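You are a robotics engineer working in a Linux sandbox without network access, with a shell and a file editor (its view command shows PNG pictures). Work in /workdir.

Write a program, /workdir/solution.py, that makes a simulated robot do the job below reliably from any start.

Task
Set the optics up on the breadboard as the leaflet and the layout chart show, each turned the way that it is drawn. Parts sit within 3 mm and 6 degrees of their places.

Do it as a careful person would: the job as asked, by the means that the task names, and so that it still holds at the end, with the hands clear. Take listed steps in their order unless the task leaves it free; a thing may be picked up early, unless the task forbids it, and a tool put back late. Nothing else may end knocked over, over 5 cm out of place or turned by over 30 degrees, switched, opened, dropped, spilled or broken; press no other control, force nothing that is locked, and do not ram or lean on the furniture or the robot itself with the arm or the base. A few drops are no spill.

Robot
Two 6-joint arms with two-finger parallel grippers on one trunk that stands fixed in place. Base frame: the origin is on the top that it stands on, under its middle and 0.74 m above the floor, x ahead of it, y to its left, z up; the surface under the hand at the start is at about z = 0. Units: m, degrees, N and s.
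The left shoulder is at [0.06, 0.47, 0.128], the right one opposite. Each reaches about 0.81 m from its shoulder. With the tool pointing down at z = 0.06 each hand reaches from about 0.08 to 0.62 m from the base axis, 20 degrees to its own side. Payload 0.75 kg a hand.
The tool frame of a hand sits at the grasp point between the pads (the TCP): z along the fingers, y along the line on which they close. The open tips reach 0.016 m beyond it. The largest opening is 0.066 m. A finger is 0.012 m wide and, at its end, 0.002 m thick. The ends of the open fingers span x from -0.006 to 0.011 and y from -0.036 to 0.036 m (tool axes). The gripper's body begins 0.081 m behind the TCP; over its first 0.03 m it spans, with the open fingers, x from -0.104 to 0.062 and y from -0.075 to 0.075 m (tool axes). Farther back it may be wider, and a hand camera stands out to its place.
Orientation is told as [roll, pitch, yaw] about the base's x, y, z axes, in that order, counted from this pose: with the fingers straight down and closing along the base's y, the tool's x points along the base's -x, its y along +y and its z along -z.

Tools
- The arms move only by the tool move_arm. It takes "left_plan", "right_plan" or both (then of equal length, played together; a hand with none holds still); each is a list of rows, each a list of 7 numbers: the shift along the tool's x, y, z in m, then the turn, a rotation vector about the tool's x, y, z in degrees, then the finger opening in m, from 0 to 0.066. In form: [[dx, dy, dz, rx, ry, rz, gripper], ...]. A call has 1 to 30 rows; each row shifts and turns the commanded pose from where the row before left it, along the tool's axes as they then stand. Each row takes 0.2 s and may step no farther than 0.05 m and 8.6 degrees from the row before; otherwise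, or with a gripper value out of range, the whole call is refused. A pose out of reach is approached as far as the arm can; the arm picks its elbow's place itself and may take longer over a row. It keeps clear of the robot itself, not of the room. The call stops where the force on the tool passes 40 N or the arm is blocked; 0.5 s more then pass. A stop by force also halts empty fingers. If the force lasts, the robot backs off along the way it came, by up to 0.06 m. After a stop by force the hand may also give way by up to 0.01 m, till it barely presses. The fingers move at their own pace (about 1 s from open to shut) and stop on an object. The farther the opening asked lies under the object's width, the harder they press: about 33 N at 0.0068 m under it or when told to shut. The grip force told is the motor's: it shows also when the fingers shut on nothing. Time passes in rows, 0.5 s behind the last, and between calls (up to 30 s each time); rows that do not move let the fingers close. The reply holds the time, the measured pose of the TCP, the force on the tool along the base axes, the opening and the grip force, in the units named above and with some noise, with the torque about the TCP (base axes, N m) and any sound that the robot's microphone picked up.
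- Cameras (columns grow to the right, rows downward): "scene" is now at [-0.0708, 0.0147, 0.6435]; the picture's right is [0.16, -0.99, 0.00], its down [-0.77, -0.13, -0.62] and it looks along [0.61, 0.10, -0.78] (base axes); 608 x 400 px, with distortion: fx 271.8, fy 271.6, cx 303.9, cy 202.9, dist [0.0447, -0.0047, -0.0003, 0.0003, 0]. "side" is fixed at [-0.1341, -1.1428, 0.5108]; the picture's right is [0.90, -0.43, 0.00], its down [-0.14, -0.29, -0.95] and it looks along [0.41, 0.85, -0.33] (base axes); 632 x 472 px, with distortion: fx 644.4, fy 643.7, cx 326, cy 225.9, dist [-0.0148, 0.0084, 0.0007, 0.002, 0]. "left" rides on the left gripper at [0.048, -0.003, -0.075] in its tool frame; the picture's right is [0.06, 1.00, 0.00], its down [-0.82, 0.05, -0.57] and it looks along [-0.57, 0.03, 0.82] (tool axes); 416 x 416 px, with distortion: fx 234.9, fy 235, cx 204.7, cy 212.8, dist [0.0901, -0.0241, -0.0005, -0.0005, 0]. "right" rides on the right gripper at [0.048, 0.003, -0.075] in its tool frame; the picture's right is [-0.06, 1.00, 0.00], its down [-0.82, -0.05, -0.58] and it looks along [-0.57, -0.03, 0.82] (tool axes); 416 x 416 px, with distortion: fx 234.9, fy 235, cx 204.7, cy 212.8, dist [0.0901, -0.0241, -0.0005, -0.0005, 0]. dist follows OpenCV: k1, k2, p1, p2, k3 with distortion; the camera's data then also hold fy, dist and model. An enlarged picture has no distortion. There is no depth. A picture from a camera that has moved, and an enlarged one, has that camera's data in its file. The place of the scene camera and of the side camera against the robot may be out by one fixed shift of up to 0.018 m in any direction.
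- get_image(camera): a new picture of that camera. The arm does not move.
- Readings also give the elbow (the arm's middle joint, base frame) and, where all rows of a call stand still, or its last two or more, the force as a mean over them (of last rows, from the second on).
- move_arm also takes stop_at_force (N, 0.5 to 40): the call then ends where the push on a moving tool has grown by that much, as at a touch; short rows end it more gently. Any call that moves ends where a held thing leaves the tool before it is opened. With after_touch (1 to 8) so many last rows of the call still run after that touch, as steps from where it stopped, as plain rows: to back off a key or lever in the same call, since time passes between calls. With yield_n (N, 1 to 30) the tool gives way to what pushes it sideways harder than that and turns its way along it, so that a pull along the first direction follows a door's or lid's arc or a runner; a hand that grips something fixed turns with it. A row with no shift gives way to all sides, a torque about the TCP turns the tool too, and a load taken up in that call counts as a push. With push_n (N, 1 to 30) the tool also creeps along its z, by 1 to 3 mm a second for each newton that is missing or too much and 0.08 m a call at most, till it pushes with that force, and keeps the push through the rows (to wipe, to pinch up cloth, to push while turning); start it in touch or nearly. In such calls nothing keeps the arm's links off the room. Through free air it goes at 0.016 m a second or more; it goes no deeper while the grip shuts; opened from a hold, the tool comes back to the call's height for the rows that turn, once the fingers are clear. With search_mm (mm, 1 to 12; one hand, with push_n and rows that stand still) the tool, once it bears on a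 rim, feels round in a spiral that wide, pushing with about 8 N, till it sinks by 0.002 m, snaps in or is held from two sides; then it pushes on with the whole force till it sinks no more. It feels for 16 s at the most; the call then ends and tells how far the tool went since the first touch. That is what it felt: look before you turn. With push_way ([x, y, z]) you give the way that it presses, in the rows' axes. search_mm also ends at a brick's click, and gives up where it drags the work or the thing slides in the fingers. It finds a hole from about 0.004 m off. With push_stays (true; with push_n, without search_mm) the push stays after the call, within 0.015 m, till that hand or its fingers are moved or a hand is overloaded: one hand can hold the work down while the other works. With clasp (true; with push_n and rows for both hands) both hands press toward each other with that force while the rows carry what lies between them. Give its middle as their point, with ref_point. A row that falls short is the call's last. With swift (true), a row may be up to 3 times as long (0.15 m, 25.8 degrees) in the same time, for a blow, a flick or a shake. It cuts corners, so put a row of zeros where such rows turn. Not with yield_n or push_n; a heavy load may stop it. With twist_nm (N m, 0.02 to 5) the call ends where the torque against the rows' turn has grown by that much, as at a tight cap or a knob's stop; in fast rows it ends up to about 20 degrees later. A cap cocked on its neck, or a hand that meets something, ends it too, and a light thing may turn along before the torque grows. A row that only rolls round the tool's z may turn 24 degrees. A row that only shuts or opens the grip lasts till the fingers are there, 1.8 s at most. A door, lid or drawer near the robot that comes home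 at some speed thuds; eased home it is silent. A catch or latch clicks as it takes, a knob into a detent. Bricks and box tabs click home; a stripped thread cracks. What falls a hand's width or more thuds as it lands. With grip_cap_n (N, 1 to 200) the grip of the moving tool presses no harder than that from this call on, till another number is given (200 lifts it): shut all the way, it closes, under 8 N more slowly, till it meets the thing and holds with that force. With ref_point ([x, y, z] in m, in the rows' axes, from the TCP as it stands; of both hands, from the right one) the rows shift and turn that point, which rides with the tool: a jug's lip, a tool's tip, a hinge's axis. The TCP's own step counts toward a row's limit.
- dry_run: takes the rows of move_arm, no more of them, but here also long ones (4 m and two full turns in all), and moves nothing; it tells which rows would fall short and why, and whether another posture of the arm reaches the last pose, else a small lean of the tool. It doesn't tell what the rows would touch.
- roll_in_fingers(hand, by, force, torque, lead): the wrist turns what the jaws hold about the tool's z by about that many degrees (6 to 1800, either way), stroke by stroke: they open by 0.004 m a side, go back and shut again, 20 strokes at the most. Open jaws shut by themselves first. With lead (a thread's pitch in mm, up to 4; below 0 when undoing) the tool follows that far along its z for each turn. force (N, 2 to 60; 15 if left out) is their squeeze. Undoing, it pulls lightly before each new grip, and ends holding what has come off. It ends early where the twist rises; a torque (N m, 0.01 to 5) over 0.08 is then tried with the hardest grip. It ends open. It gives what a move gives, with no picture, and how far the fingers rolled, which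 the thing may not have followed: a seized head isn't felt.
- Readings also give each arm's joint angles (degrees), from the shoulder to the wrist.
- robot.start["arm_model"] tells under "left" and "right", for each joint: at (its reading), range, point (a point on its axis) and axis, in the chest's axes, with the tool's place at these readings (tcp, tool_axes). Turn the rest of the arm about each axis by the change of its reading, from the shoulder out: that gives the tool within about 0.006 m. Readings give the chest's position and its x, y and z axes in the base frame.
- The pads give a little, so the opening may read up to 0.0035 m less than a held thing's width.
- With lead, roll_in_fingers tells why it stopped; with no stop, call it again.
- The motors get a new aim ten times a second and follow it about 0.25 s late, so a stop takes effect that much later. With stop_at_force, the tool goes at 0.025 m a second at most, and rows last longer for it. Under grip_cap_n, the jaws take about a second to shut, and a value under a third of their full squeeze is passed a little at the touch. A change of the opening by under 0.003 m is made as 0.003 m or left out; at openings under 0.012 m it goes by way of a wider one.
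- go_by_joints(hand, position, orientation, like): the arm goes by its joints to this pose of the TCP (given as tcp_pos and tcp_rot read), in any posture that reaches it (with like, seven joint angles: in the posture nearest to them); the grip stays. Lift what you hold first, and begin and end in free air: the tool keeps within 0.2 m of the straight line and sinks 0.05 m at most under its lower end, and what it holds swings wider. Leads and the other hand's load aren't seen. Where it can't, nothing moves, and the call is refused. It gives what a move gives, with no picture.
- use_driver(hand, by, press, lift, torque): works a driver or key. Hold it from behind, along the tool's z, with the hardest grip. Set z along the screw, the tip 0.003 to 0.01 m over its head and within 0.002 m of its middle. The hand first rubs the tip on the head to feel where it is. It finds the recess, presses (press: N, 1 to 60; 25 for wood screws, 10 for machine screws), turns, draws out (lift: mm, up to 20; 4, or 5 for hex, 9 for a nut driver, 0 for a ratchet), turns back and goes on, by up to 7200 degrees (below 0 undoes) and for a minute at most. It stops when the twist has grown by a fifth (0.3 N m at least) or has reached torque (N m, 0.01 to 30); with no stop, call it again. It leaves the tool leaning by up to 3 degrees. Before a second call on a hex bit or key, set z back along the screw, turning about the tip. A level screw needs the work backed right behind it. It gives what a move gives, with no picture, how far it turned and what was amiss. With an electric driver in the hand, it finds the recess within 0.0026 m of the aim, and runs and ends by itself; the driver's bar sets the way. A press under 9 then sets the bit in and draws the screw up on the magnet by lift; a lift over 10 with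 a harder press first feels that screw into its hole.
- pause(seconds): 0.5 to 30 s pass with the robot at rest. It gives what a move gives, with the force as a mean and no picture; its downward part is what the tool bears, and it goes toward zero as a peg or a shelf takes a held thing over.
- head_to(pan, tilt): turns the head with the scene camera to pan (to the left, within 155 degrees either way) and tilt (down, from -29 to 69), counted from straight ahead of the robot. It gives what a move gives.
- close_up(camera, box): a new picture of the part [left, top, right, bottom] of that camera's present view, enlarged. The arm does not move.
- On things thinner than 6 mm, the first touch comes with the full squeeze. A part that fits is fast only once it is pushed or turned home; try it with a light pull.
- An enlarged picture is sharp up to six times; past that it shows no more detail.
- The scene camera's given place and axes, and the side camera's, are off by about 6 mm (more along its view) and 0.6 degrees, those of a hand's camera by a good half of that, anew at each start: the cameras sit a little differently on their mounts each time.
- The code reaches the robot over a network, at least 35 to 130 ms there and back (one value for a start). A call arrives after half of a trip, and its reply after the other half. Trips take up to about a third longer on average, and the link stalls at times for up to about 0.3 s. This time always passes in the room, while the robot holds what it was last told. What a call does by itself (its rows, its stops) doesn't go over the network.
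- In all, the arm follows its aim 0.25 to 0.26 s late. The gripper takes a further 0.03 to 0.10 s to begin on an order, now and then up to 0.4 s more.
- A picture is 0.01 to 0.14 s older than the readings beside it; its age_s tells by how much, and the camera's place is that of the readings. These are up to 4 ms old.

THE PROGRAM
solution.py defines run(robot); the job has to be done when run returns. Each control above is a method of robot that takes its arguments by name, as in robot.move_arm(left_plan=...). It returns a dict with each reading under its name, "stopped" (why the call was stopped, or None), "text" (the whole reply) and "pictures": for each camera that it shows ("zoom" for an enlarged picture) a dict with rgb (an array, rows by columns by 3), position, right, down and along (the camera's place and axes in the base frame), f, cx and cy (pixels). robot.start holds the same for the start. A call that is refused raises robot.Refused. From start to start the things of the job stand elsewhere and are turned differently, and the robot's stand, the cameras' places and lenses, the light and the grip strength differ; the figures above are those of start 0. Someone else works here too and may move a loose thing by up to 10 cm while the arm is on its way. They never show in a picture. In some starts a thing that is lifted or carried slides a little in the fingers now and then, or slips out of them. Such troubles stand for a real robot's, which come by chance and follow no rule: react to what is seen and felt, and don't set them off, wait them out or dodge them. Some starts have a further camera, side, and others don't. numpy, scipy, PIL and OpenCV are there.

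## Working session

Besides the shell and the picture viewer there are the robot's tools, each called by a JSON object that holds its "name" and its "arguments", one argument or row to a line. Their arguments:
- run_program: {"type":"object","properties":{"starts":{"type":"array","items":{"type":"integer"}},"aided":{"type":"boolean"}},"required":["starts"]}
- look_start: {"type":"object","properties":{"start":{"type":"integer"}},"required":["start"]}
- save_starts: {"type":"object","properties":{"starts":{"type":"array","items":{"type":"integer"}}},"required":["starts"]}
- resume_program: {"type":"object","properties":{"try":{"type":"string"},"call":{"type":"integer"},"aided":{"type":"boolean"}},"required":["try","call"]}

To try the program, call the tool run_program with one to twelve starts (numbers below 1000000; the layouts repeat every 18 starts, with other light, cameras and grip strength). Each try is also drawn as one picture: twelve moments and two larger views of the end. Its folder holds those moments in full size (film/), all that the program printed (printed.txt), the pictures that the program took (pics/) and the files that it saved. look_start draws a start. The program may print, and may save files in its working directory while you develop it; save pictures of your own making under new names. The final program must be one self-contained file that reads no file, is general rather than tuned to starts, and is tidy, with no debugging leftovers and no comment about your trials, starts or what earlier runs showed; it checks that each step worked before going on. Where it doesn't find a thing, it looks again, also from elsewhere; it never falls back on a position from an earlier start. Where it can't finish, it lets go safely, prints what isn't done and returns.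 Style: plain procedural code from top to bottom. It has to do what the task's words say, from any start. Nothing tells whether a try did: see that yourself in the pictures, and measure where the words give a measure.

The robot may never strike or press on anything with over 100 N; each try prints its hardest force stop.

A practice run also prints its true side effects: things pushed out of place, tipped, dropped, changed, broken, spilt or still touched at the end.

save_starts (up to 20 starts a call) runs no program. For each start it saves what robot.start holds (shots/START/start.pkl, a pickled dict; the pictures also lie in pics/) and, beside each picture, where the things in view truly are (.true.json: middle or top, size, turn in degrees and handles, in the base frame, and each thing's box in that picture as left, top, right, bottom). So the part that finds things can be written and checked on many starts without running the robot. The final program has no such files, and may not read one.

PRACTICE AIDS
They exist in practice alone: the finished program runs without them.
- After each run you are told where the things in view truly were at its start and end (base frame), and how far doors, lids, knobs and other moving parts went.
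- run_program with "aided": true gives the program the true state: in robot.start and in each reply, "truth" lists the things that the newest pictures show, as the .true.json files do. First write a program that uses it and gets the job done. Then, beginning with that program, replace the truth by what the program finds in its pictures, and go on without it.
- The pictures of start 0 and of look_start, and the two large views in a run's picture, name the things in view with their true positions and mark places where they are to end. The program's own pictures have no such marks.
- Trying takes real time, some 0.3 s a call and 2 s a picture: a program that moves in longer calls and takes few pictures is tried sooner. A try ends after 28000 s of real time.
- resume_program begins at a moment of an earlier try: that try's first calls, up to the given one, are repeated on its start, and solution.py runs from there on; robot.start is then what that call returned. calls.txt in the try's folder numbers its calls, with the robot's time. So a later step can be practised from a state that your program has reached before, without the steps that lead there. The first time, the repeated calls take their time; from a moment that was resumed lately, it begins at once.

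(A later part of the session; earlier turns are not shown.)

```bash
cd /workdir; cat src/d_arm.py
```

```text
from c_models import *


# ----------------------------------------------------------------------------------------------- the arms

HANDS = {'left': 1, 'right': -1}
DOWN = turn('y', 180)
UPPER_ARM, FOREARM, WRIST = np.array([0.05955, 0, 0.3]), 0.3, 0.1997
FINGERTIP = np.array([3.2, 0, 16.5]) * MM
HAND_CAMERA = np.array([48, 0, -75]) * MM
WIDEST = 0.066
LOWEST = np.radians([-165, -95, 30, -160, 17, -163])
HIGHEST = np.radians([165, 63, 160, 160, 117, 163])
# How far each joint gives way per newton metre, and how far friction holds it back.
SAG = np.radians([0, 0.135, 0.16, 0.68, 0.65, 0])
PLAY = np.radians([0.24, 0.52, 0.42, 0.1, 0.08, 0.35])


class Mishap(Exception):
    """A step did not go as planned; the program looks again and plans anew."""


def links(q):
    """The axes of the upper arm, the forearm and the tool, and the places of the elbow and the wrist."""
    upper = spin('z', q[..., 0]) @ spin('y', q[..., 1])
    fore = upper @ spin('y', q[..., 2]) @ spin('z', q[..., 3])
    elbow = upper @ UPPER_ARM
    return upper, fore, fore @ spin('y', q[..., 4]) @ spin('z', q[..., 5]), elbow, elbow + FOREARM * fore[..., 2]


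def forward(q):
    """The pose of the tool against the shoulder."""
    _, _, tool, _, wrist = links(q)
    return pose(tool, wrist + WRIST * tool[..., 2])


def backward(T):
    """The joint angles for a pose of the tool against the shoulder, with the elbow up."""
    wrist = T[..., :3, 3] - WRIST * T[..., :3, 2]
    upper, bend = length(UPPER_ARM), np.arctan2(UPPER_ARM[0], UPPER_ARM[2])
    reach = length(wrist).clip(0.02, upper + FOREARM)
    q0 = np.arctan2(wrist[..., 1], wrist[..., 0])
    q1 = (np.arctan2(length(wrist[..., :2]), wrist[..., 2]) - bend
          - np.arccos(((reach ** 2 + upper ** 2 - FOREARM ** 2) / (2 * reach * upper)).clip(-1, 1)))
    q2 = np.arccos(((reach ** 2 - upper ** 2 - FOREARM ** 2) / (2 * upper * FOREARM)).clip(-1, 1)) + bend
    R = spin('y', -q1 - q2) @ spin('z', -q0) @ T[..., :3, :3]
    return np.stack([q0, q1, q2, np.arctan2(R[..., 1, 2], R[..., 0, 2]), np.arccos(R[..., 2, 2].clip(-1, 1)),
                     np.arctan2(R[..., 2, 1], -R[..., 2, 0])], -1)


def torques(q):
    """What the arm's own weight puts on each joint."""
    upper, fore, tool, elbow, wrist = links(q)
    at_wrist = np.cross(0.09 * tool[..., 2], [0, 0, -8.8])
    at_elbow = at_wrist + np.cross(wrist - elbow, [0, 0, -12.7])
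    at_shoulder = at_elbow + np.cross(elbow, [0, 0, -21.7])
    zero = np.zeros(q.shape[:-1])
    return np.stack([zero, (at_shoulder * upper[..., 1]).sum(-1), (at_elbow * upper[..., 1]).sum(-1),
                     (at_wrist * fore[..., 2]).sum(-1), (at_wrist * fore[..., 1]).sum(-1), zero], -1)


def shoulder(hand):
    return shift(0.06, 0.47 * HANDS[hand], 0.128)


def tool_at(arm, q):
    """Where the tool truly is when the joints read q."""
    return arm['base'] @ forward(q + arm['offset'] + arm['flex'] * torques(q))


def joints_for(arm, T):
    """What the joints must read for the tool to be truly at T."""
    q = backward(inverse(arm['base']) @ T) - arm['offset']
    return q - arm['flex'] * torques(q)


def reachable(q):
    return ((q > LOWEST) & (q < HIGHEST)).all(-1)


def shakiness(q):
    """From 0 to 1: the straighter the elbow, the less still and true the arm stands."""
    return ((np.radians(70) - q[..., 2]) / np.radians(40)).clip(0) ** 2


def note(rig, reply):
    """Takes over the readings of a reply."""
    for hand, arm in rig['arms'].items():
        rotation = Rotation.from_euler('xyz', reply[hand + '_tcp_rot'], degrees=True).as_matrix()
        arm['q'] = backward(inverse(shoulder(hand)) @ pose(rotation, reply[hand + '_tcp_pos']) @ DOWN)
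        arm['width'] = reply[hand + '_gripper_width']
    return reply


def go_by_joints(rig, arm, q):
    """Goes to q, and makes sure that the robot's commanded pose is the one that the program counts from."""
    T, side = shoulder(arm['hand']) @ forward(q), -HANDS[arm['hand']]
    angles = Rotation.from_matrix((T @ DOWN)[:3, :3]).as_euler('xyz', degrees=True)
    like = np.degrees([side * q[0], q[1], 0, q[2], side * q[3], q[4], side * q[5]])
    note(rig, rig['robot'].go_by_joints(hand=arm['hand'], position=T[:3, 3].tolist(), orientation=angles.tolist(),
                                        like=like.tolist()))
    arm['aim'] = q


def rows_between(arm, postures):
    T = forward(postures)
    return [[*step[:3].tolist(), *np.degrees(step[3:]).tolist(), float(arm['opening'])] for step in gap(T[:-1], T[1:])]


def send(rig, arm, aims, pace=0.04):
    """Leads the commanded joint angles through the aims, in rows of at most `pace` metres."""
    postures = [arm['aim']]
    before = arm['q'], arm['aim']
    for q in aims:
        count, excess = 1, np.inf
        while excess > 1:
            leg = np.linspace(postures[-1], q, count + 1)
            steps = gap(forward(leg[:-1]), forward(leg[1:]))
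            excess = max(length(steps[:, :3]).max() / pace, length(steps[:, 3:]).max() / min(0.145, 8 * pace))
            count = int(np.ceil(count * excess))
        postures += list(leg[1:])
    for first in range(0, len(postures) - 1, 30):
        some = np.array(postures[first:first + 31])
        reply = note(rig, rig['robot'].move_arm(**{arm['hand'] + '_plan': rows_between(arm, some)}))
        stopped = reply['stopped'] or 'commanded pose' in reply['text']
        arm['aim'] = arm['q'] if stopped else some[-1]
        if stopped or 'out of reach' in reply['text']:
            raise Mishap(f"the {arm['hand']} arm {reply['stopped'] or 'fell short'}")
    RAW(arm, before, aims, pace)


def aim_for(q, coming_from):
    """The command that brings the soft joints to rest at q."""
    return q - SAG * torques(q) + PLAY * ((q - coming_from) / np.radians(0.3)).clip(-1, 1)


def follow(rig, arm, path, pace=0.04):
    send(rig, arm, aim_for(np.array(path), np.array([arm['q'], *path[:-1]])), pace)


def glide(rig, arm, T, pace=0.012):
    """Moves the tool to T in a straight line."""
    start = tool_at(arm, arm['q'])
    way = gap(start, T)
    shares = np.linspace(0, 1, int(length(way[:3]) / 0.02) + 2)[1:]
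    follow(rig, arm, joints_for(arm, start @ nudge(shares[:, None] * way)), pace)


def tool_now(arm):
    return tool_at(arm, arm['q'])


def fine_turns(arm, point, target):
    """The turns of the shoulder and of the two wrist joints that take a point of the tool to the target.

    Also tells how far the wrist has to move that point, and how far the point is from the shoulder's axis.
    """
    here = carry(tool_now(arm), point)
    levers = (carry(tool_at(arm, arm['q'] + 1e-4 * np.eye(6)[[1, 3, 4]]), point) - here) * 1e4
    turns = np.linalg.solve(levers @ levers.T + 1e-4 * np.eye(3), levers @ (target - here))
    return turns, length(turns[1:] @ levers[1:]), length(levers[0])


def trim(rig, arm, shoulder_turn, wrist_turns):
    aim = arm['aim'] + np.r_[0, shoulder_turn, 0, wrist_turns, 0]
    send(rig, arm, [aim, aim])


def settle(rig, arm, point, target, sideways, upward):
    """Brings a point of the tool to the target: the shoulder sets the height, the wrist, which sticks least, the rest."""
    pushed = 0.0
    for _ in range(7):
        turns, aside, radius = fine_turns(arm, point, target)
        too_high = abs(turns[0]) * radius > upward
        pushed += too_high * turns[0] * radius
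        if (aside < sideways and not too_high) or pushed > 0.015:
            return
        trim(rig, arm, too_high * turns[0], 0.7 * turns[1:] * (aside > sideways / 2))


def set_fingers(rig, arm, opening):
    arm['opening'] = min(opening, WIDEST)
    send(rig, arm, [arm['aim']])


# ------------------------------------------------------------------------------------------- keeping clear

def hand_balls():
    """Balls that fill the gripper: x, y, z, radius, and the share of the opening by which each moves along y."""
    balls = []
    for z, x0, x1, inner, outer in ((15.5, -2, 8.4, 0, 1.8), (11, -4, 9.3, 0.6, 3.9), (5, -6, 10.5, 1.2, 6.6),
                                    (-2, -9, 12, 2, 9.8), (-10, -12, 13.5, 2.8, 13.4), (-20, -16, 16, 3.5, 18.5),
                                    (-31, -21, 19, 4, 24), (-43, -27, 26, 4, 27), (-56, -31, 31, 4, 29),
                                    (-71, -24, 24, 3, 30)):
        radius = (outer - inner) / 2
        for x in np.linspace(x0 + radius, x1 - radius, 3):
            balls += [(x, side * (inner + radius), z, radius, side / 2) for side in (1, -1)]
    balls += [(x, y, -91, 15, 0) for x, y in lattice((-21, 0, 21), np.linspace(-64, 64, 7))]
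    balls += [(x, y, -122, 24, 0) for x, y in lattice((-91, -72), (-8, 8))]
    balls += [(51, 0, -80, 18, 0), (40, 0, -100, 16, 0), (-48, 0, -108, 20, 0), (0, 0, -130, 38, 0),
              (0, 0, -165, 42, 0), (0, 0, -200, 45, 0)]
    return np.array(balls) * (MM, MM, MM, MM, 1)


BALLS = hand_balls()
# Larger balls that the robot, of its own accord, keeps off its base and its upper arm.
GUARD = np.array([(2, 33, -1, 28), (2, -33, -1, 28), (2, 35, -45, 44), (2, -35, -45, 44), (-2, 64, -82, 30),
                  (-2, -64, -82, 30), (-81, 0, -114, 43), (52, 0, -82, 26)]) * MM


def guard_room(q):
    """Roughly the gap that is left before the robot holds the hand back from its own body."""
    balls, up = carry(forward(q), GUARD[:, :3]), links(q)[0][..., None, :, 2]
    from_base = np.hypot((length(balls[..., :2]) - 0.099).clip(0), (balls[..., 2] + 0.054).clip(0))
    from_arm = length(balls - up * (balls * up).sum(-1, keepdims=True).clip(0)) - 0.033
    return (np.minimum(from_base, from_arm) - GUARD[:, 3]).min(-1)


def robot_agrees(rig, arm, tools):
    """Whether the robot would take the tool to these poses. It is asked only if they are close to its body."""
    q = joints_for(arm, tools)
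    aims = q - SAG * torques(q)
    if guard_room(aims).min() > 0.03:
        return True
    postures = np.r_[np.linspace(arm['aim'], parked(arm), 4), np.linspace(parked(arm), aims[0], 6)[1:-1], aims]
    text = rig['robot'].dry_run(**{arm['hand'] + '_plan': rows_between(arm, postures)})['text']
    short = re.search(r'fall short: row ([\d, ]+)', text)
    return not short or int(short[1].split(',')[-1]) < len(postures) - len(aims)


def hand_points(tools, opening):
    """The middles of the gripper's balls, for each pose of the tool."""
    across = np.multiply.outer(np.broadcast_to(opening, len(tools)), BALLS[:, 4])
    return carry(tools, BALLS[:, :3]) + across[..., None] * tools[:, None, :3, 1]


def clearances(points, radii, things):
    """The least gap that each set of balls leaves to each thing and, in the last column, to the table."""
    room = np.full((len(points), len(things) + 1), FAR)
    room[:, -1] = (points[..., 2] - radii).min(1).clip(None, FAR)
    low, high = points.min(1), points.max(1)
    for i, thing in enumerate(things):
        corners = carry(thing['T'], thing['model']['corners'])
        near = np.flatnonzero(((low < corners.max(0) + FAR) & (high > corners.min(0) - FAR)).all(1))
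        if len(near):
            away = distance(thing['model'], carry(inverse(thing['T']), points[near]))
            room[near, i] = np.where(away < FAR - MM, away - radii, FAR).min(1)
    return room


def outline_of(kind):
    """A few points that cover a part's surface."""
    model = model_of(kind)
    return np.r_[model['skin']['at'][::10], model['edges']['at'][::12]]


def known_parts(rig, but=None):
    return [part for part in rig['parts'] if part is not but and part['T'] is not None]


def surroundings(rig, but=None):
    """All that stands or lies about."""
    return rig['fixtures'] + known_parts(rig, but)


def arm_room(rig, arm, q):
    """For each posture: the least gap that the arm and its load leave, and the height of their lowest point."""
    tools, held = tool_at(arm, q), arm['held']
    _, _, _, elbow, wrist = links(q + arm['offset'])
    forearm = carry(arm['base'], np.stack([wrist + share * (elbow - wrist) for share in (0.2, 0.4, 0.6)], 1))
    points, radii = [hand_points(tools, arm['width']), forearm], [BALLS[:, 3], np.full(3, 0.04)]
    if held:
        points.append(carry(tools @ arm['grip'], outline_of(held['kind'])))
        radii.append(np.zeros(points[-1].shape[1]))
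    points, radii = np.concatenate(points, 1), np.concatenate(radii)
    room = np.minimum(clearances(points, radii, surroundings(rig, held)).min(1), guard_room(q) + 0.006)
    return room, (points[..., 2] - radii).min(1)


def route(rig, arm, goal):
    """Postures that lead to the goal well clear of everything, and high above the parts where that is possible."""
    ends = np.array([arm['q'], goal])
    tools = tool_at(arm, ends)
    inward = unit((arm['base'][:3, 3] - tools[:, :3, 3]) * (1, 1, 0))
    raised = np.concatenate([joints_for(arm, shift(*(pull * inward + (0, 0, rise)).T) @ tools)
                             for pull, rise in lattice((0, 0.03, 0.08, -0.06), (0.03, 0.07, 0.12, 0.2))]
                            + [joints_for(arm, tools @ shift(z=-back)) for back in (0.03, 0.06)])
    random = np.random.default_rng(0)
    between = ends[0] + random.random((30, 1)) * (ends[1] - ends[0]) + random.normal(0, 0.2, (30, 6))
    others = np.r_[raised, between - (0, 0.4, -0.2, 0, 0, 0), [parked(arm)]]
    others = others[reachable(others)]
    nodes = np.r_[ends, others[arm_room(rig, arm, others)[0] > 0.004]]
    room, height = arm_room(rig, arm, nodes)
    place = tool_at(arm, nodes)[:, :3, 3]
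    lowness = (0.135 - np.minimum.outer(height, height)).clip(0)
    cost = (0.1 + np.abs(nodes - nodes[:, None]).max(-1)
            + 300 * lowness * length((place - place[:, None])[..., :2]))
    passed = set()
    while True:
        total, before = dijkstra(cost, indices=0, return_predecessors=True)
        if np.isinf(total[1]):
            raise Mishap(f"the {arm['hand']} arm has no free way")
        path = [1]
        while path[0] != 0:
            path.insert(0, before[path[0]])
        for a, b in set(zip(path, path[1:])) - passed:
            q = np.linspace(nodes[a], nodes[b], int(np.abs(nodes[a] - nodes[b]).max() / 0.025) + 2)
            from_ends = length(tool_at(arm, q)[:, None, :3, 3] - place[:2])
            needed = (room[:2] - 0.0015 + 0.12 * from_ends).min(1).clip(None, 0.018)
            if reachable(q[len(q) // 2]) and (arm_room(rig, arm, q)[0] > needed).all():
                passed.add((a, b))
            else:
                cost[a, b] = cost[b, a] = np.inf
        if set(zip(path, path[1:])) <= passed:
            return nodes[path[1:]]


def travel(rig, arm, goal):
    path = route(rig, arm, goal)
    aims = aim_for(path, np.r_[[arm['q']], path[:-1]])
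    arm['parked'] = False
    send(rig, arm, np.repeat(aims, 2, axis=0)[:-1])


def parked(arm):
    return backward(shift(0.24, 0.04 * HANDS[arm['hand']], 0.17) @ DOWN)


def park(rig, arm):
    """Takes the arm out of the other one's way and out of the scene camera's view."""
    if not arm['parked']:
        travel(rig, arm, parked(arm))
        if arm['opening'] < WIDEST and not arm['held']:
            set_fingers(rig, arm, WIDEST)
        go_by_joints(rig, arm, arm['aim'])
        arm['parked'] = True


def park_both(rig):
    for arm in rig['arms'].values():
        park(rig, arm)
```

```bash
cd /workdir; cat src/e_vision.py src/f_calibrate.py
```

```text
from d_arm import *


# --------------------------------------------------------------------------------------------------- views

def view_of(picture):
    axes = Rotation.from_matrix(np.stack([picture['right'], picture['down'], picture['along']], 1)).as_matrix()
    return dict(rgb=picture['rgb'], T=pose(axes, picture['position']), k=picture.get('dist', (0, 0))[:2],
                f=np.array([picture['f'], picture.get('fy', picture['f'])]),
                c=np.array([picture['cx'], picture['cy']]), screens=[])


def eye_of(view):
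    return view['T'][:3, 3]


def pixels(view, points):
    """Where points in the camera's frame show in the picture."""
    xy = points[..., :2] / np.maximum(points[..., 2:], 0.001)
    if view['k'][0]:
        r2 = np.minimum((xy * xy).sum(-1, keepdims=True), 2.5)
        xy = xy * (1 + view['k'][0] * r2 + view['k'][1] * r2 * r2)
    return xy * view['f'] + view['c']


def project(view, points):
    return pixels(view, carry(inverse(view['T']), points))


def inside(view, uv, margin=2):
    rows, columns = view['rgb'].shape[:2]
    return ((uv > margin) & (uv < (columns - 1 - margin, rows - 1 - margin))).all(-1)


def sample(image, uv):
    uv = uv.astype('f4')
    return cv2.remap(image, uv[..., 0], uv[..., 1], cv2.INTER_LINEAR, borderMode=cv2.BORDER_REPLICATE)


def pixels_per_metre(view, point):
    return view['f'][0] / max(0.01, carry(inverse(view['T']), point)[2])


def take_picture(rig, camera, window=None):
    robot = rig['robot']
    reply = robot.get_image(camera=camera) if window is None else robot.close_up(camera=camera, box=window)
    return dict(view_of(next(iter(reply['pictures'].values()))), camera=camera)


def window_round(lens, point, radius):
    """The part of a camera's picture that shows a ball of this radius round the point."""
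    rows, columns = lens['rgb'].shape[:2]
    half = np.clip(radius * pixels_per_metre(lens, point), rows / 12, rows / 2) * np.array([columns / rows, 1])
    middle = np.clip(project(lens, point), half, (columns, rows) - half)
    return [*(middle - half).tolist(), *(middle + half).tolist()]


def scene_view(rig, point=None, radius=0.0):
    """A picture from the scene camera, enlarged round the point if one is given."""
    view = take_picture(rig, 'scene', None if point is None else window_round(rig['lens'], point, radius))
    return dict(view, T=rig['scene fix'] @ view['T'])


def fingers_at(tool, width):
    return [body(hand + ' finger', tool @ shift(y=side * width / 2)) for hand, side in HANDS.items()]


def posed(arm, view):
    """A hand camera's view with the pose that the arm's calibration gives it."""
    tool = tool_at(arm, view['q'])
    view.update(tool=tool, T=tool @ arm['mount'], screens=fingers_at(tool, view['width']))
    return view


def hand_view(rig, arm, point=None, radius=0.0):
    """A picture from a hand camera, once the arm is at rest, enlarged round the point if one is given."""
    note(rig, rig['robot'].pause(seconds=0.5))
    lens = dict(arm['lens'], T=tool_at(arm, arm['q']) @ arm['mount'])
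    view = take_picture(rig, arm['hand'], None if point is None else window_round(lens, point, radius))
    arm['q'] = backward(inverse(shoulder(arm['hand'])) @ view['T'] @ inverse(arm['given mount']))
    return posed(arm, dict(view, q=arm['q'], width=arm['width']))


def redraw(views, axes, f, corner, size):
    """The views, which share one eye, as a single undistorted picture with other axes, focal length and bounds."""
    new = dict(T=pose(axes, eye_of(views[0])), f=np.array([f, f]), c=-np.asarray(corner, float), k=(0, 0),
               screens=views[0]['screens'], camera=views[0]['camera'], rgb=np.zeros((size[1], size[0], 3), 'u1'))
    u, v = np.meshgrid(np.arange(size[0], dtype='f4'), np.arange(size[1], dtype='f4'))
    rays = np.stack([(u + corner[0]) / f, (v + corner[1]) / f, 1 + 0 * u], -1).astype('f4')
    depth = np.zeros(u.shape, 'f4')
    for view in views:
        rows, columns = view['rgb'].shape[:2]
        turned = (axes.T @ view['T'][:3, :3]).astype('f4')
        shown = inside(view, pixels(view, rays[::16, ::16] @ turned), -60)
        if not shown.any():
            continue
        area = tuple(slice(max(0, 16 * k.min() - 16), 16 * k.max() + 17) for k in np.nonzero(shown))
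        uv = pixels(view, rays[area] @ turned)
        inward = np.minimum(uv, (columns - 1, rows - 1) - uv).min(-1)
        blur = 0.4 * view['f'][0] / f
        source = cv2.GaussianBlur(view['rgb'], (0, 0), blur) if blur > 0.6 else view['rgb']
        better = inward > depth[area]
        new['rgb'][area][better], depth[area][better] = sample(source, uv)[better], inward[better]
    return dict(new, covered=depth > 0)


def from_above(views, low, high, scale):
    """The views redrawn as a map of the table between two corners, with so many pixels to the metre."""
    eye = eye_of(views[0])
    corner, size = (eye[:2] - high)[::-1] * scale, ((np.array(high) - low)[::-1] * scale).astype(int)
    return redraw(views, np.array([[0, -1, 0], [-1, 0, 0], [0, 0, -1.0]]), scale * eye[2], corner, size)


def cut_out(view, point, radius, scale):
    """The surroundings of a point in a view, redrawn with so many pixels to the metre."""
    way, half = point - eye_of(view), int(radius * scale)
    return redraw([view], heading(way)[:3, :3], scale * length(way), (-half, -half), (2 * half, 2 * half))


# --------------------------------------------------------------------------------- fitting models to edges

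def facing_edges(model, eye):
    """The edge points that make an outline or a crease toward an eye in the model's frame."""
    edges = model['edges']
    rays = unit(eye - edges['at'])
    left, right = (edges['left'] * rays).sum(1), (edges['right'] * rays).sum(1)
    return np.flatnonzero((left * right < 0) | (edges['sharp'] & (left > 0.1) & (right > 0.1)))


def in_sight(view, points, things):
    """Which points the view shows, with the things and the robot's fingers in the way."""
    seen, eye = inside(view, project(view, points)), eye_of(view)
    rays = unit(points - eye)
    for thing in [*view['screens'], *things]:
        toward = middle_of(thing) - eye
        k = np.flatnonzero(seen & (toward @ toward - (rays @ toward) ** 2 < thing['model']['radius'] ** 2))
        if len(k):
            back = inverse(thing['T'])
            seen[k] = ~shadowed(thing['model'], carry(back, points[k]), carry(back, eye))
    return seen


def visible_edges(thing, view, others):
    edges = thing['model']['edges']
    k = facing_edges(thing['model'], carry(inverse(thing['T']), eye_of(view)))
    return k[in_sight(view, carry(thing['T'], edges['at'][k] + edges['lift'][k]), [thing, *others])]


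def edge_normals(view, points, ways):
    """Pixels and normals, in the picture, of edges that are given in the camera's frame."""
    uv = pixels(view, points)
    along = unit(pixels(view, points + ways * 1e-4) - uv)
    return uv, along[..., ::-1] * (-1, 1)


def edge_pixels(thing, k, view):
    """Pixels and normals, in the picture, of a thing's edge points k."""
    edges, M = thing['model']['edges'], inverse(view['T']) @ thing['T']
    return edge_normals(view, carry(M, edges['at'][k]), edges['way'][k] @ M[:3, :3].T)


def slopes(view):
    """The picture's gradients, on a scale that treats dark and bright things more alike."""
    if 'slopes' not in view:
        soft = cv2.GaussianBlur(np.sqrt(view['rgb'].astype('f4') + 8) * 16, (0, 0), 0.8)
        view['slopes'] = cv2.Sobel(soft, -1, 1, 0, scale=1 / 8), cv2.Sobel(soft, -1, 0, 1, scale=1 / 8)
    return view['slopes']


def edge_strength(gx, gy, nx, ny):
    """The gradient across an edge with this normal, and how surely it is such an edge."""
    across = np.sqrt(((gx * nx + gy * ny) ** 2).mean(-1))
    surplus = (across - np.sqrt(((gy * nx - gx * ny) ** 2).mean(-1))).clip(0)
    return across, surplus ** 2 / (surplus ** 2 + 2.5 ** 2)


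def find_edges(view, uv, normal, reach):
    """How far along each normal the picture has its likeliest edge, and how sure that is."""
    offsets = np.arange(-np.ceil(reach) - 1, np.ceil(reach) + 1.1)
    line = uv[:, None] + offsets[:, None] * normal[:, None]
    gx, gy = [sample(slope, line) for slope in slopes(view)]
    across, sure = edge_strength(gx, gy, normal[:, :1, None], normal[:, 1:, None])
    middle = across[:, 1:-1]
    sure = sure[:, 1:-1] * ((middle >= across[:, :-2]) & (middle > across[:, 2:]))
    best = (sure * np.sqrt(middle) * np.exp(-(offsets[1:-1] / reach) ** 2)).argmax(1)
    rows = np.arange(len(uv))
    a, b, c = across[rows, best], across[rows, best + 1], across[rows, best + 2]
    return offsets[best + 1] + (0.5 * (a - c) / np.minimum(a + c - 2 * b, -1e-6)).clip(-0.5, 0.5), sure[rows, best]


def edge_terms(thing, k, view, reach):
    """For the edge points k: how a small motion of the thing moves them, how far they miss, and their weights."""
    edges, M = thing['model']['edges'], inverse(view['T']) @ thing['T']
    points, (uv, normal) = carry(M, edges['at'][k]), edge_pixels(thing, k, view)
    miss, sure = find_edges(view, uv, normal, reach)
    pull = np.stack([((pixels(view, points + M[:3, i] * 1e-5) - uv) * normal).sum(1) * 1e5 for i in range(3)], 1)
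    return np.c_[pull, np.cross(edges['at'][k], pull)], miss, sure, edges['weight'][k] / 3


def fit(thing, views, others, reaches, prior=None):
    """Moves a thing till its edges lie on those in the views, searching so many pixels in each round.

    The prior is a pose and the inverse covariance of a small motion from it. The result tells what share of the
    visible edges was found, and how firmly they fix the pose.
    """
    thing = dict(thing, share=0.0, firmness=np.zeros((6, 6)))
    anchor, stiffness = prior or (thing['T'], np.diag([1e3] * 3 + [1.0] * 3))
    for count, reach in enumerate(reaches):
        if count % 3 == 0:
            shown = [(visible_edges(thing, view, others), view) for view in views]
        terms = [edge_terms(thing, k, view, reach) for k, view in shown if len(k) > 4]
        if not terms:
            break
        J, miss, sure, weight = map(np.concatenate, zip(*terms))
        step, home = np.zeros(6), stiffness @ gap(thing['T'], anchor)
        for _ in range(4):
            trust = sure * weight / (1 + ((miss - J @ step) / max(reach / 2, 0.7)) ** 2) ** 2
            firmness = (J.T * trust) @ J
            step = np.linalg.solve(firmness + stiffness, J.T @ (trust * miss) + home)
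        found = sure * (np.abs(miss - J @ step) < 1)
        thing.update(T=thing['T'] @ nudge(step), share=np.average(found, weights=weight), firmness=firmness)
    return thing
from e_vision import *


# --------------------------------------------------------------- finding the board and calibrating the arms

# Likely sizes of an arm's errors: joint offsets, the camera's mount, the base's place, and flex under load.
ERROR_SIZES = np.r_[np.radians([0.7, 0.7, 0.7, 3, 3, 3]), [0.004] * 3, np.radians([0.4] * 3), 0.015, 0.015, 0.001,
                    np.radians([0.15, 0.15, 1]), np.radians([0.01, 0.1, 0.2, 0.3, 0.4, 0.01])]
# Poses of the left hand from which it looks at the board: place, turn and lean. The right hand's are mirrored.
BOARD_LOOKS = [(-0.1, 0.13, 0.22, -50, 0), (-0.03, 0.2, 0.19, -140, 15), (0, 0.1, 0.2, 170, 25),
               (-0.08, 0.02, 0.19, -100, -15), (-0.06, 0.12, 0.2, 0, 30), (0, 0.05, 0.2, 60, 10),
               (-0.06, 0.25, 0.2, -20, -5), (-0.14, 0.05, 0.19, 10, 0)]


def new_rig(robot):
    """All that the program knows about the robot and the room."""
    start = robot.start
    rig = {'robot': robot, 'arms': {}, 'parts': [], 'fixtures': [], 'scene fix': np.eye(4), 'white': {},
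           'tries': Counter(), 'busy': [(0, 0)], 'unfound': []}
    for hand in HANDS:
        lens = view_of(start['pictures'][hand])
        axes = Rotation.from_matrix(np.transpose(start['arm_model'][hand]['tool_axes'])).as_matrix()
        mount = inverse(pose(axes, start[hand + '_tcp_pos'])) @ lens['T']
        rig['arms'][hand] = {'hand': hand, 'lens': lens, 'given mount': mount, 'given base': shoulder(hand),
                             'opening': WIDEST, 'held': None, 'parked': True, 'attempt': None, 'failures': [], 'jams': 0}
        set_errors(rig['arms'][hand], np.zeros(len(ERROR_SIZES)))
    note(rig, start)
    return rig


def set_errors(arm, errors):
    offset, mount, base, flex = np.split(errors * ERROR_SIZES, 4)
    arm.update(errors=errors, offset=offset, mount=arm['given mount'] @ nudge(mount),
               base=arm['given base'] @ nudge(base), flex=flex)


def board_marks():
    """Points on the board's red lines, white labels and black holes."""
    marks = {'red': [], 'white': [], 'black': []}
    for piece in model_of('bench')['pieces']:
        if piece['facing'] is not None and piece['paint'] in marks:
            size = np.ptp(piece['points'], axis=0)
            along = spread(max(0, size.max() / 2 - 0.005), 0.008)[:, None] * (size == size.max())
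            marks[piece['paint']].append(piece['points'].mean(0) + along)
    return {paint: np.concatenate(points).astype('f4') for paint, points in marks.items()}


def board_likeness(view, poses, scale):
    """How well the board's marks match the picture, for each pose of the board; scale is in pixels per metre."""
    rgb = view['rgb'].astype('f4')
    grey = rgb.mean(2)
    red = ((rgb[..., 0] - rgb[..., 1:].max(2)) / (rgb[..., 0] + 20) * 3).clip(0, 1)
    light = cv2.GaussianBlur(grey, (0, 0), scale * 0.0015) / (cv2.GaussianBlur(grey, (0, 0), scale * 0.012) + 5)
    cues = dict(red=cv2.dilate(red, np.ones((3, 3))), white=(3 * light - 3).clip(-1, 1),
                black=(3 - 3 * light).clip(-0.3, 1))
    marks, scores = board_marks(), []
    for some in np.array_split((inverse(view['T']) @ poses).astype('f4'), len(poses) // 2000 + 1):
        uv = {paint: pixels(view, carry(some, points)) for paint, points in marks.items()}
        scores.append(sum((sample(cues[paint], uv[paint]) * inside(view, uv[paint])).sum(1) for paint in marks))
    return np.concatenate(scores)


def find_board(rig):
    """Finds the board with the scene camera, and makes its frame the frame of everything."""
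    rig['lens'] = view = scene_view(rig)
    x, y, facing = lattice(np.arange(0.2, 0.46, 0.005), np.arange(-0.14, 0.18, 0.005), spread(16, 2)).T
    guesses = shift(x, y) @ turn('z', facing)
    board = fit(body('bench', guesses[board_likeness(view, guesses, 400).argmax()]), [view], [], (3, 2, 2, 1.5))
    views = [scene_view(rig, carry(board['T'], np.array([0, y, 0.02])), 0.17) for y in (-0.22, 0, 0.22)]
    board = fit(board, views, [], (5, 3, 2, 2, 1.5))
    if board['share'] < 0.2:
        raise Mishap('the breadboard is not in sight')
    T = board['T']
    rig['scene fix'] = inverse(T)
    rig['lens'] = dict(view, T=inverse(T) @ view['T'])
    base = inverse(shift(*T[:2, 3]) @ turn('z', np.degrees(np.arctan2(T[1, 0], T[0, 0]))))
    rig['fixtures'] = [body('bench', np.eye(4)), body('mast', base)]
    for hand, arm in rig['arms'].items():
        arm['given base'] = base @ shoulder(hand)
        set_errors(arm, arm['errors'])
        rig['fixtures'].append(body('arm base', arm['base'] @ shift(z=-0.128)))


def sighting(view, board):
    """The camera pose that a fit of the board gives, with weights for how well each direction is known."""
    T = inverse(board['T']) @ view['T']
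    about_eye = np.eye(6)
    about_eye[:3, 3:] = np.cross(np.eye(3), T[:3, 3])
    doubt = (np.linalg.inv(board['firmness'] + np.eye(6)) * 1.5 ** 2
             + about_eye @ np.diag([0.0002] * 3 + [0.001] * 3) ** 2 @ about_eye.T)
    return view['q'], inverse(T), np.linalg.inv(np.linalg.cholesky(doubt))


def fit_arm(arm, sightings):
    """Finds the arm's errors that explain the sightings best."""
    q, seen, weights = map(np.array, zip(*sightings))

    def misses(errors):
        set_errors(arm, errors)
        miss = gap(np.eye(4), tool_at(arm, q) @ arm['mount'] @ seen)
        return np.r_[np.einsum('nij,nj->ni', weights, miss).ravel(), errors]

    set_errors(arm, least_squares(misses, arm['errors'], loss='soft_l1', f_scale=2).x)


def search_board(view, doubt):
    """Fits the board in a view whose direction may be off by so many degrees."""
    turns = lattice(spread(doubt, 0.75), spread(doubt, 0.75), spread(0.6 * doubt, 0.15 * doubt))
    guesses = view['T'] @ pose(Rotation.from_rotvec(turns, degrees=True).as_matrix()) @ inverse(view['T'])
    scores, fits = board_likeness(view, guesses, 1200), []
    for _ in range(3):
        best = scores.argmax()
        scores[np.abs(turns - turns[best])[:, :2].max(1) < 2] = -np.inf
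        fits.append(fit(body('bench', guesses[best]), [view], [], (6, 4, 3)))
    return fit(max(fits, key=lambda board: board['share']), [view], [], (2, 1.5, 1.5))


def calibrate(rig, arm):
    """Looks at the board from several sides to learn where the hand truly is. Returns the views."""
    side, views, sightings = HANDS[arm['hand']], [], []
    for x, y, z, facing, lean in BOARD_LOOKS:
        q = joints_for(arm, shift(x, side * y, z) @ turn('z', side * facing) @ DOWN @ turn('y', lean))
        if not reachable(q) or arm_room(rig, arm, q[None])[0] < 0.025:
            continue
        travel(rig, arm, q)
        views.append(hand_view(rig, arm))
        board = search_board(views[-1], 10 if len(sightings) < 3 else 4)
        if board['share'] > 0.25:
            sightings.append(sighting(views[-1], board))
            fit_arm(arm, sightings)
    boards = [fit(body('bench', np.eye(4)), [posed(arm, view)], [], (4, 2, 1.5)) for view in views]
    sightings = [sighting(view, board) for view, board in zip(views, boards) if board['share'] > 0.25]
    if len(sightings) < 4:
        raise Mishap(f"the {arm['hand']} hand's camera does not see the board")
    fit_arm(arm, sightings)
    return [posed(arm, view) for view in views]


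def fold_arms(rig):
    for arm in rig['arms'].values():
        go_by_joints(rig, arm, backward(shift(z=0.03) @ forward(arm['q'])))
        follow(rig, arm, [parked(arm)])
    note(rig, rig['robot'].head_to(pan=0, tilt=60))


def table_views(rig):
    """Enlarged scene pictures that together cover the table."""
    lens, views = rig['lens'], []
    rows, columns = lens['rgb'].shape[:2]
    x, y, z = lattice(np.arange(-0.04, 0.68, 0.02), spread(0.66, 0.02), (0, 0.09)).T
    uv = project(lens, carry(rig['fixtures'][1]['T'], np.c_[x, y, z]))
    size = np.array([columns, rows]) / 4.6
    for corner in lattice(np.linspace(0, columns - size[0], 5),
                          np.linspace(max(0, uv[:, 1].min()), min(rows, uv[:, 1].max()) - size[1], 4)):
        if ((uv > corner) & (uv < corner + size)).all(1).sum() > 10:
            view = take_picture(rig, 'scene', [*corner.tolist(), *(corner + size).tolist()])
            views.append(dict(view, T=rig['scene fix'] @ view['T']))
    return views


def look_at(rig, point, earlier=(), radius=0.075):
    """Brings a hand camera over the point, from another side than the earlier views had, and takes a picture."""
    way, roll = directions(120), np.arange(0, 360, 30)
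    way = way[way[:, 2] > 0.65]
    novelty = np.min([length(way - unit(eye_of(view) - point)) for view in earlier] + [np.full(len(way), 0.8)], 0)
    probes = point + 0.015 * directions(14) + (0, 0, 0.005)
    things = [thing for thing in surroundings(rig) if length(middle_of(thing) - point) > 0.03]
    choices = []
    for away, toll in ((0.24, 0), (0.32, 1)):
        cameras = shift(*(point + away * way).T) @ heading(-way)
        open_view = [in_sight(dict(rig['lens'], T=T), probes, things).mean() for T in cameras]
        cameras = stack(cameras[:, None] @ turn('z', roll) @ turn('x', -8))
        merit = np.repeat(4 * novelty + 3 * np.array(open_view) + way[:, 2] - toll, len(roll))
        for hand, arm in rig['arms'].items():
            q = joints_for(arm, cameras @ inverse(arm['mount']))
            k = np.flatnonzero(reachable(q))
            room, height = arm_room(rig, arm, q[k])
            effort = 0.3 * np.abs(q - arm['q']).max(1) + arm['parked'] + shakiness(q)
            choices += [(merit[i] - effort[i], hand, tuple(q[i])) for i in k[(room > 0.025) & (height > 0.115)]]
    if not choices:
        return None
    _, hand, q = max(choices)
    park(rig, other_arm(rig, hand))
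    travel(rig, rig['arms'][hand], np.array(q))
    return hand_view(rig, rig['arms'][hand], point, radius)


def other_arm(rig, hand):
    return rig['arms']['left' if hand == 'right' else 'right']
```

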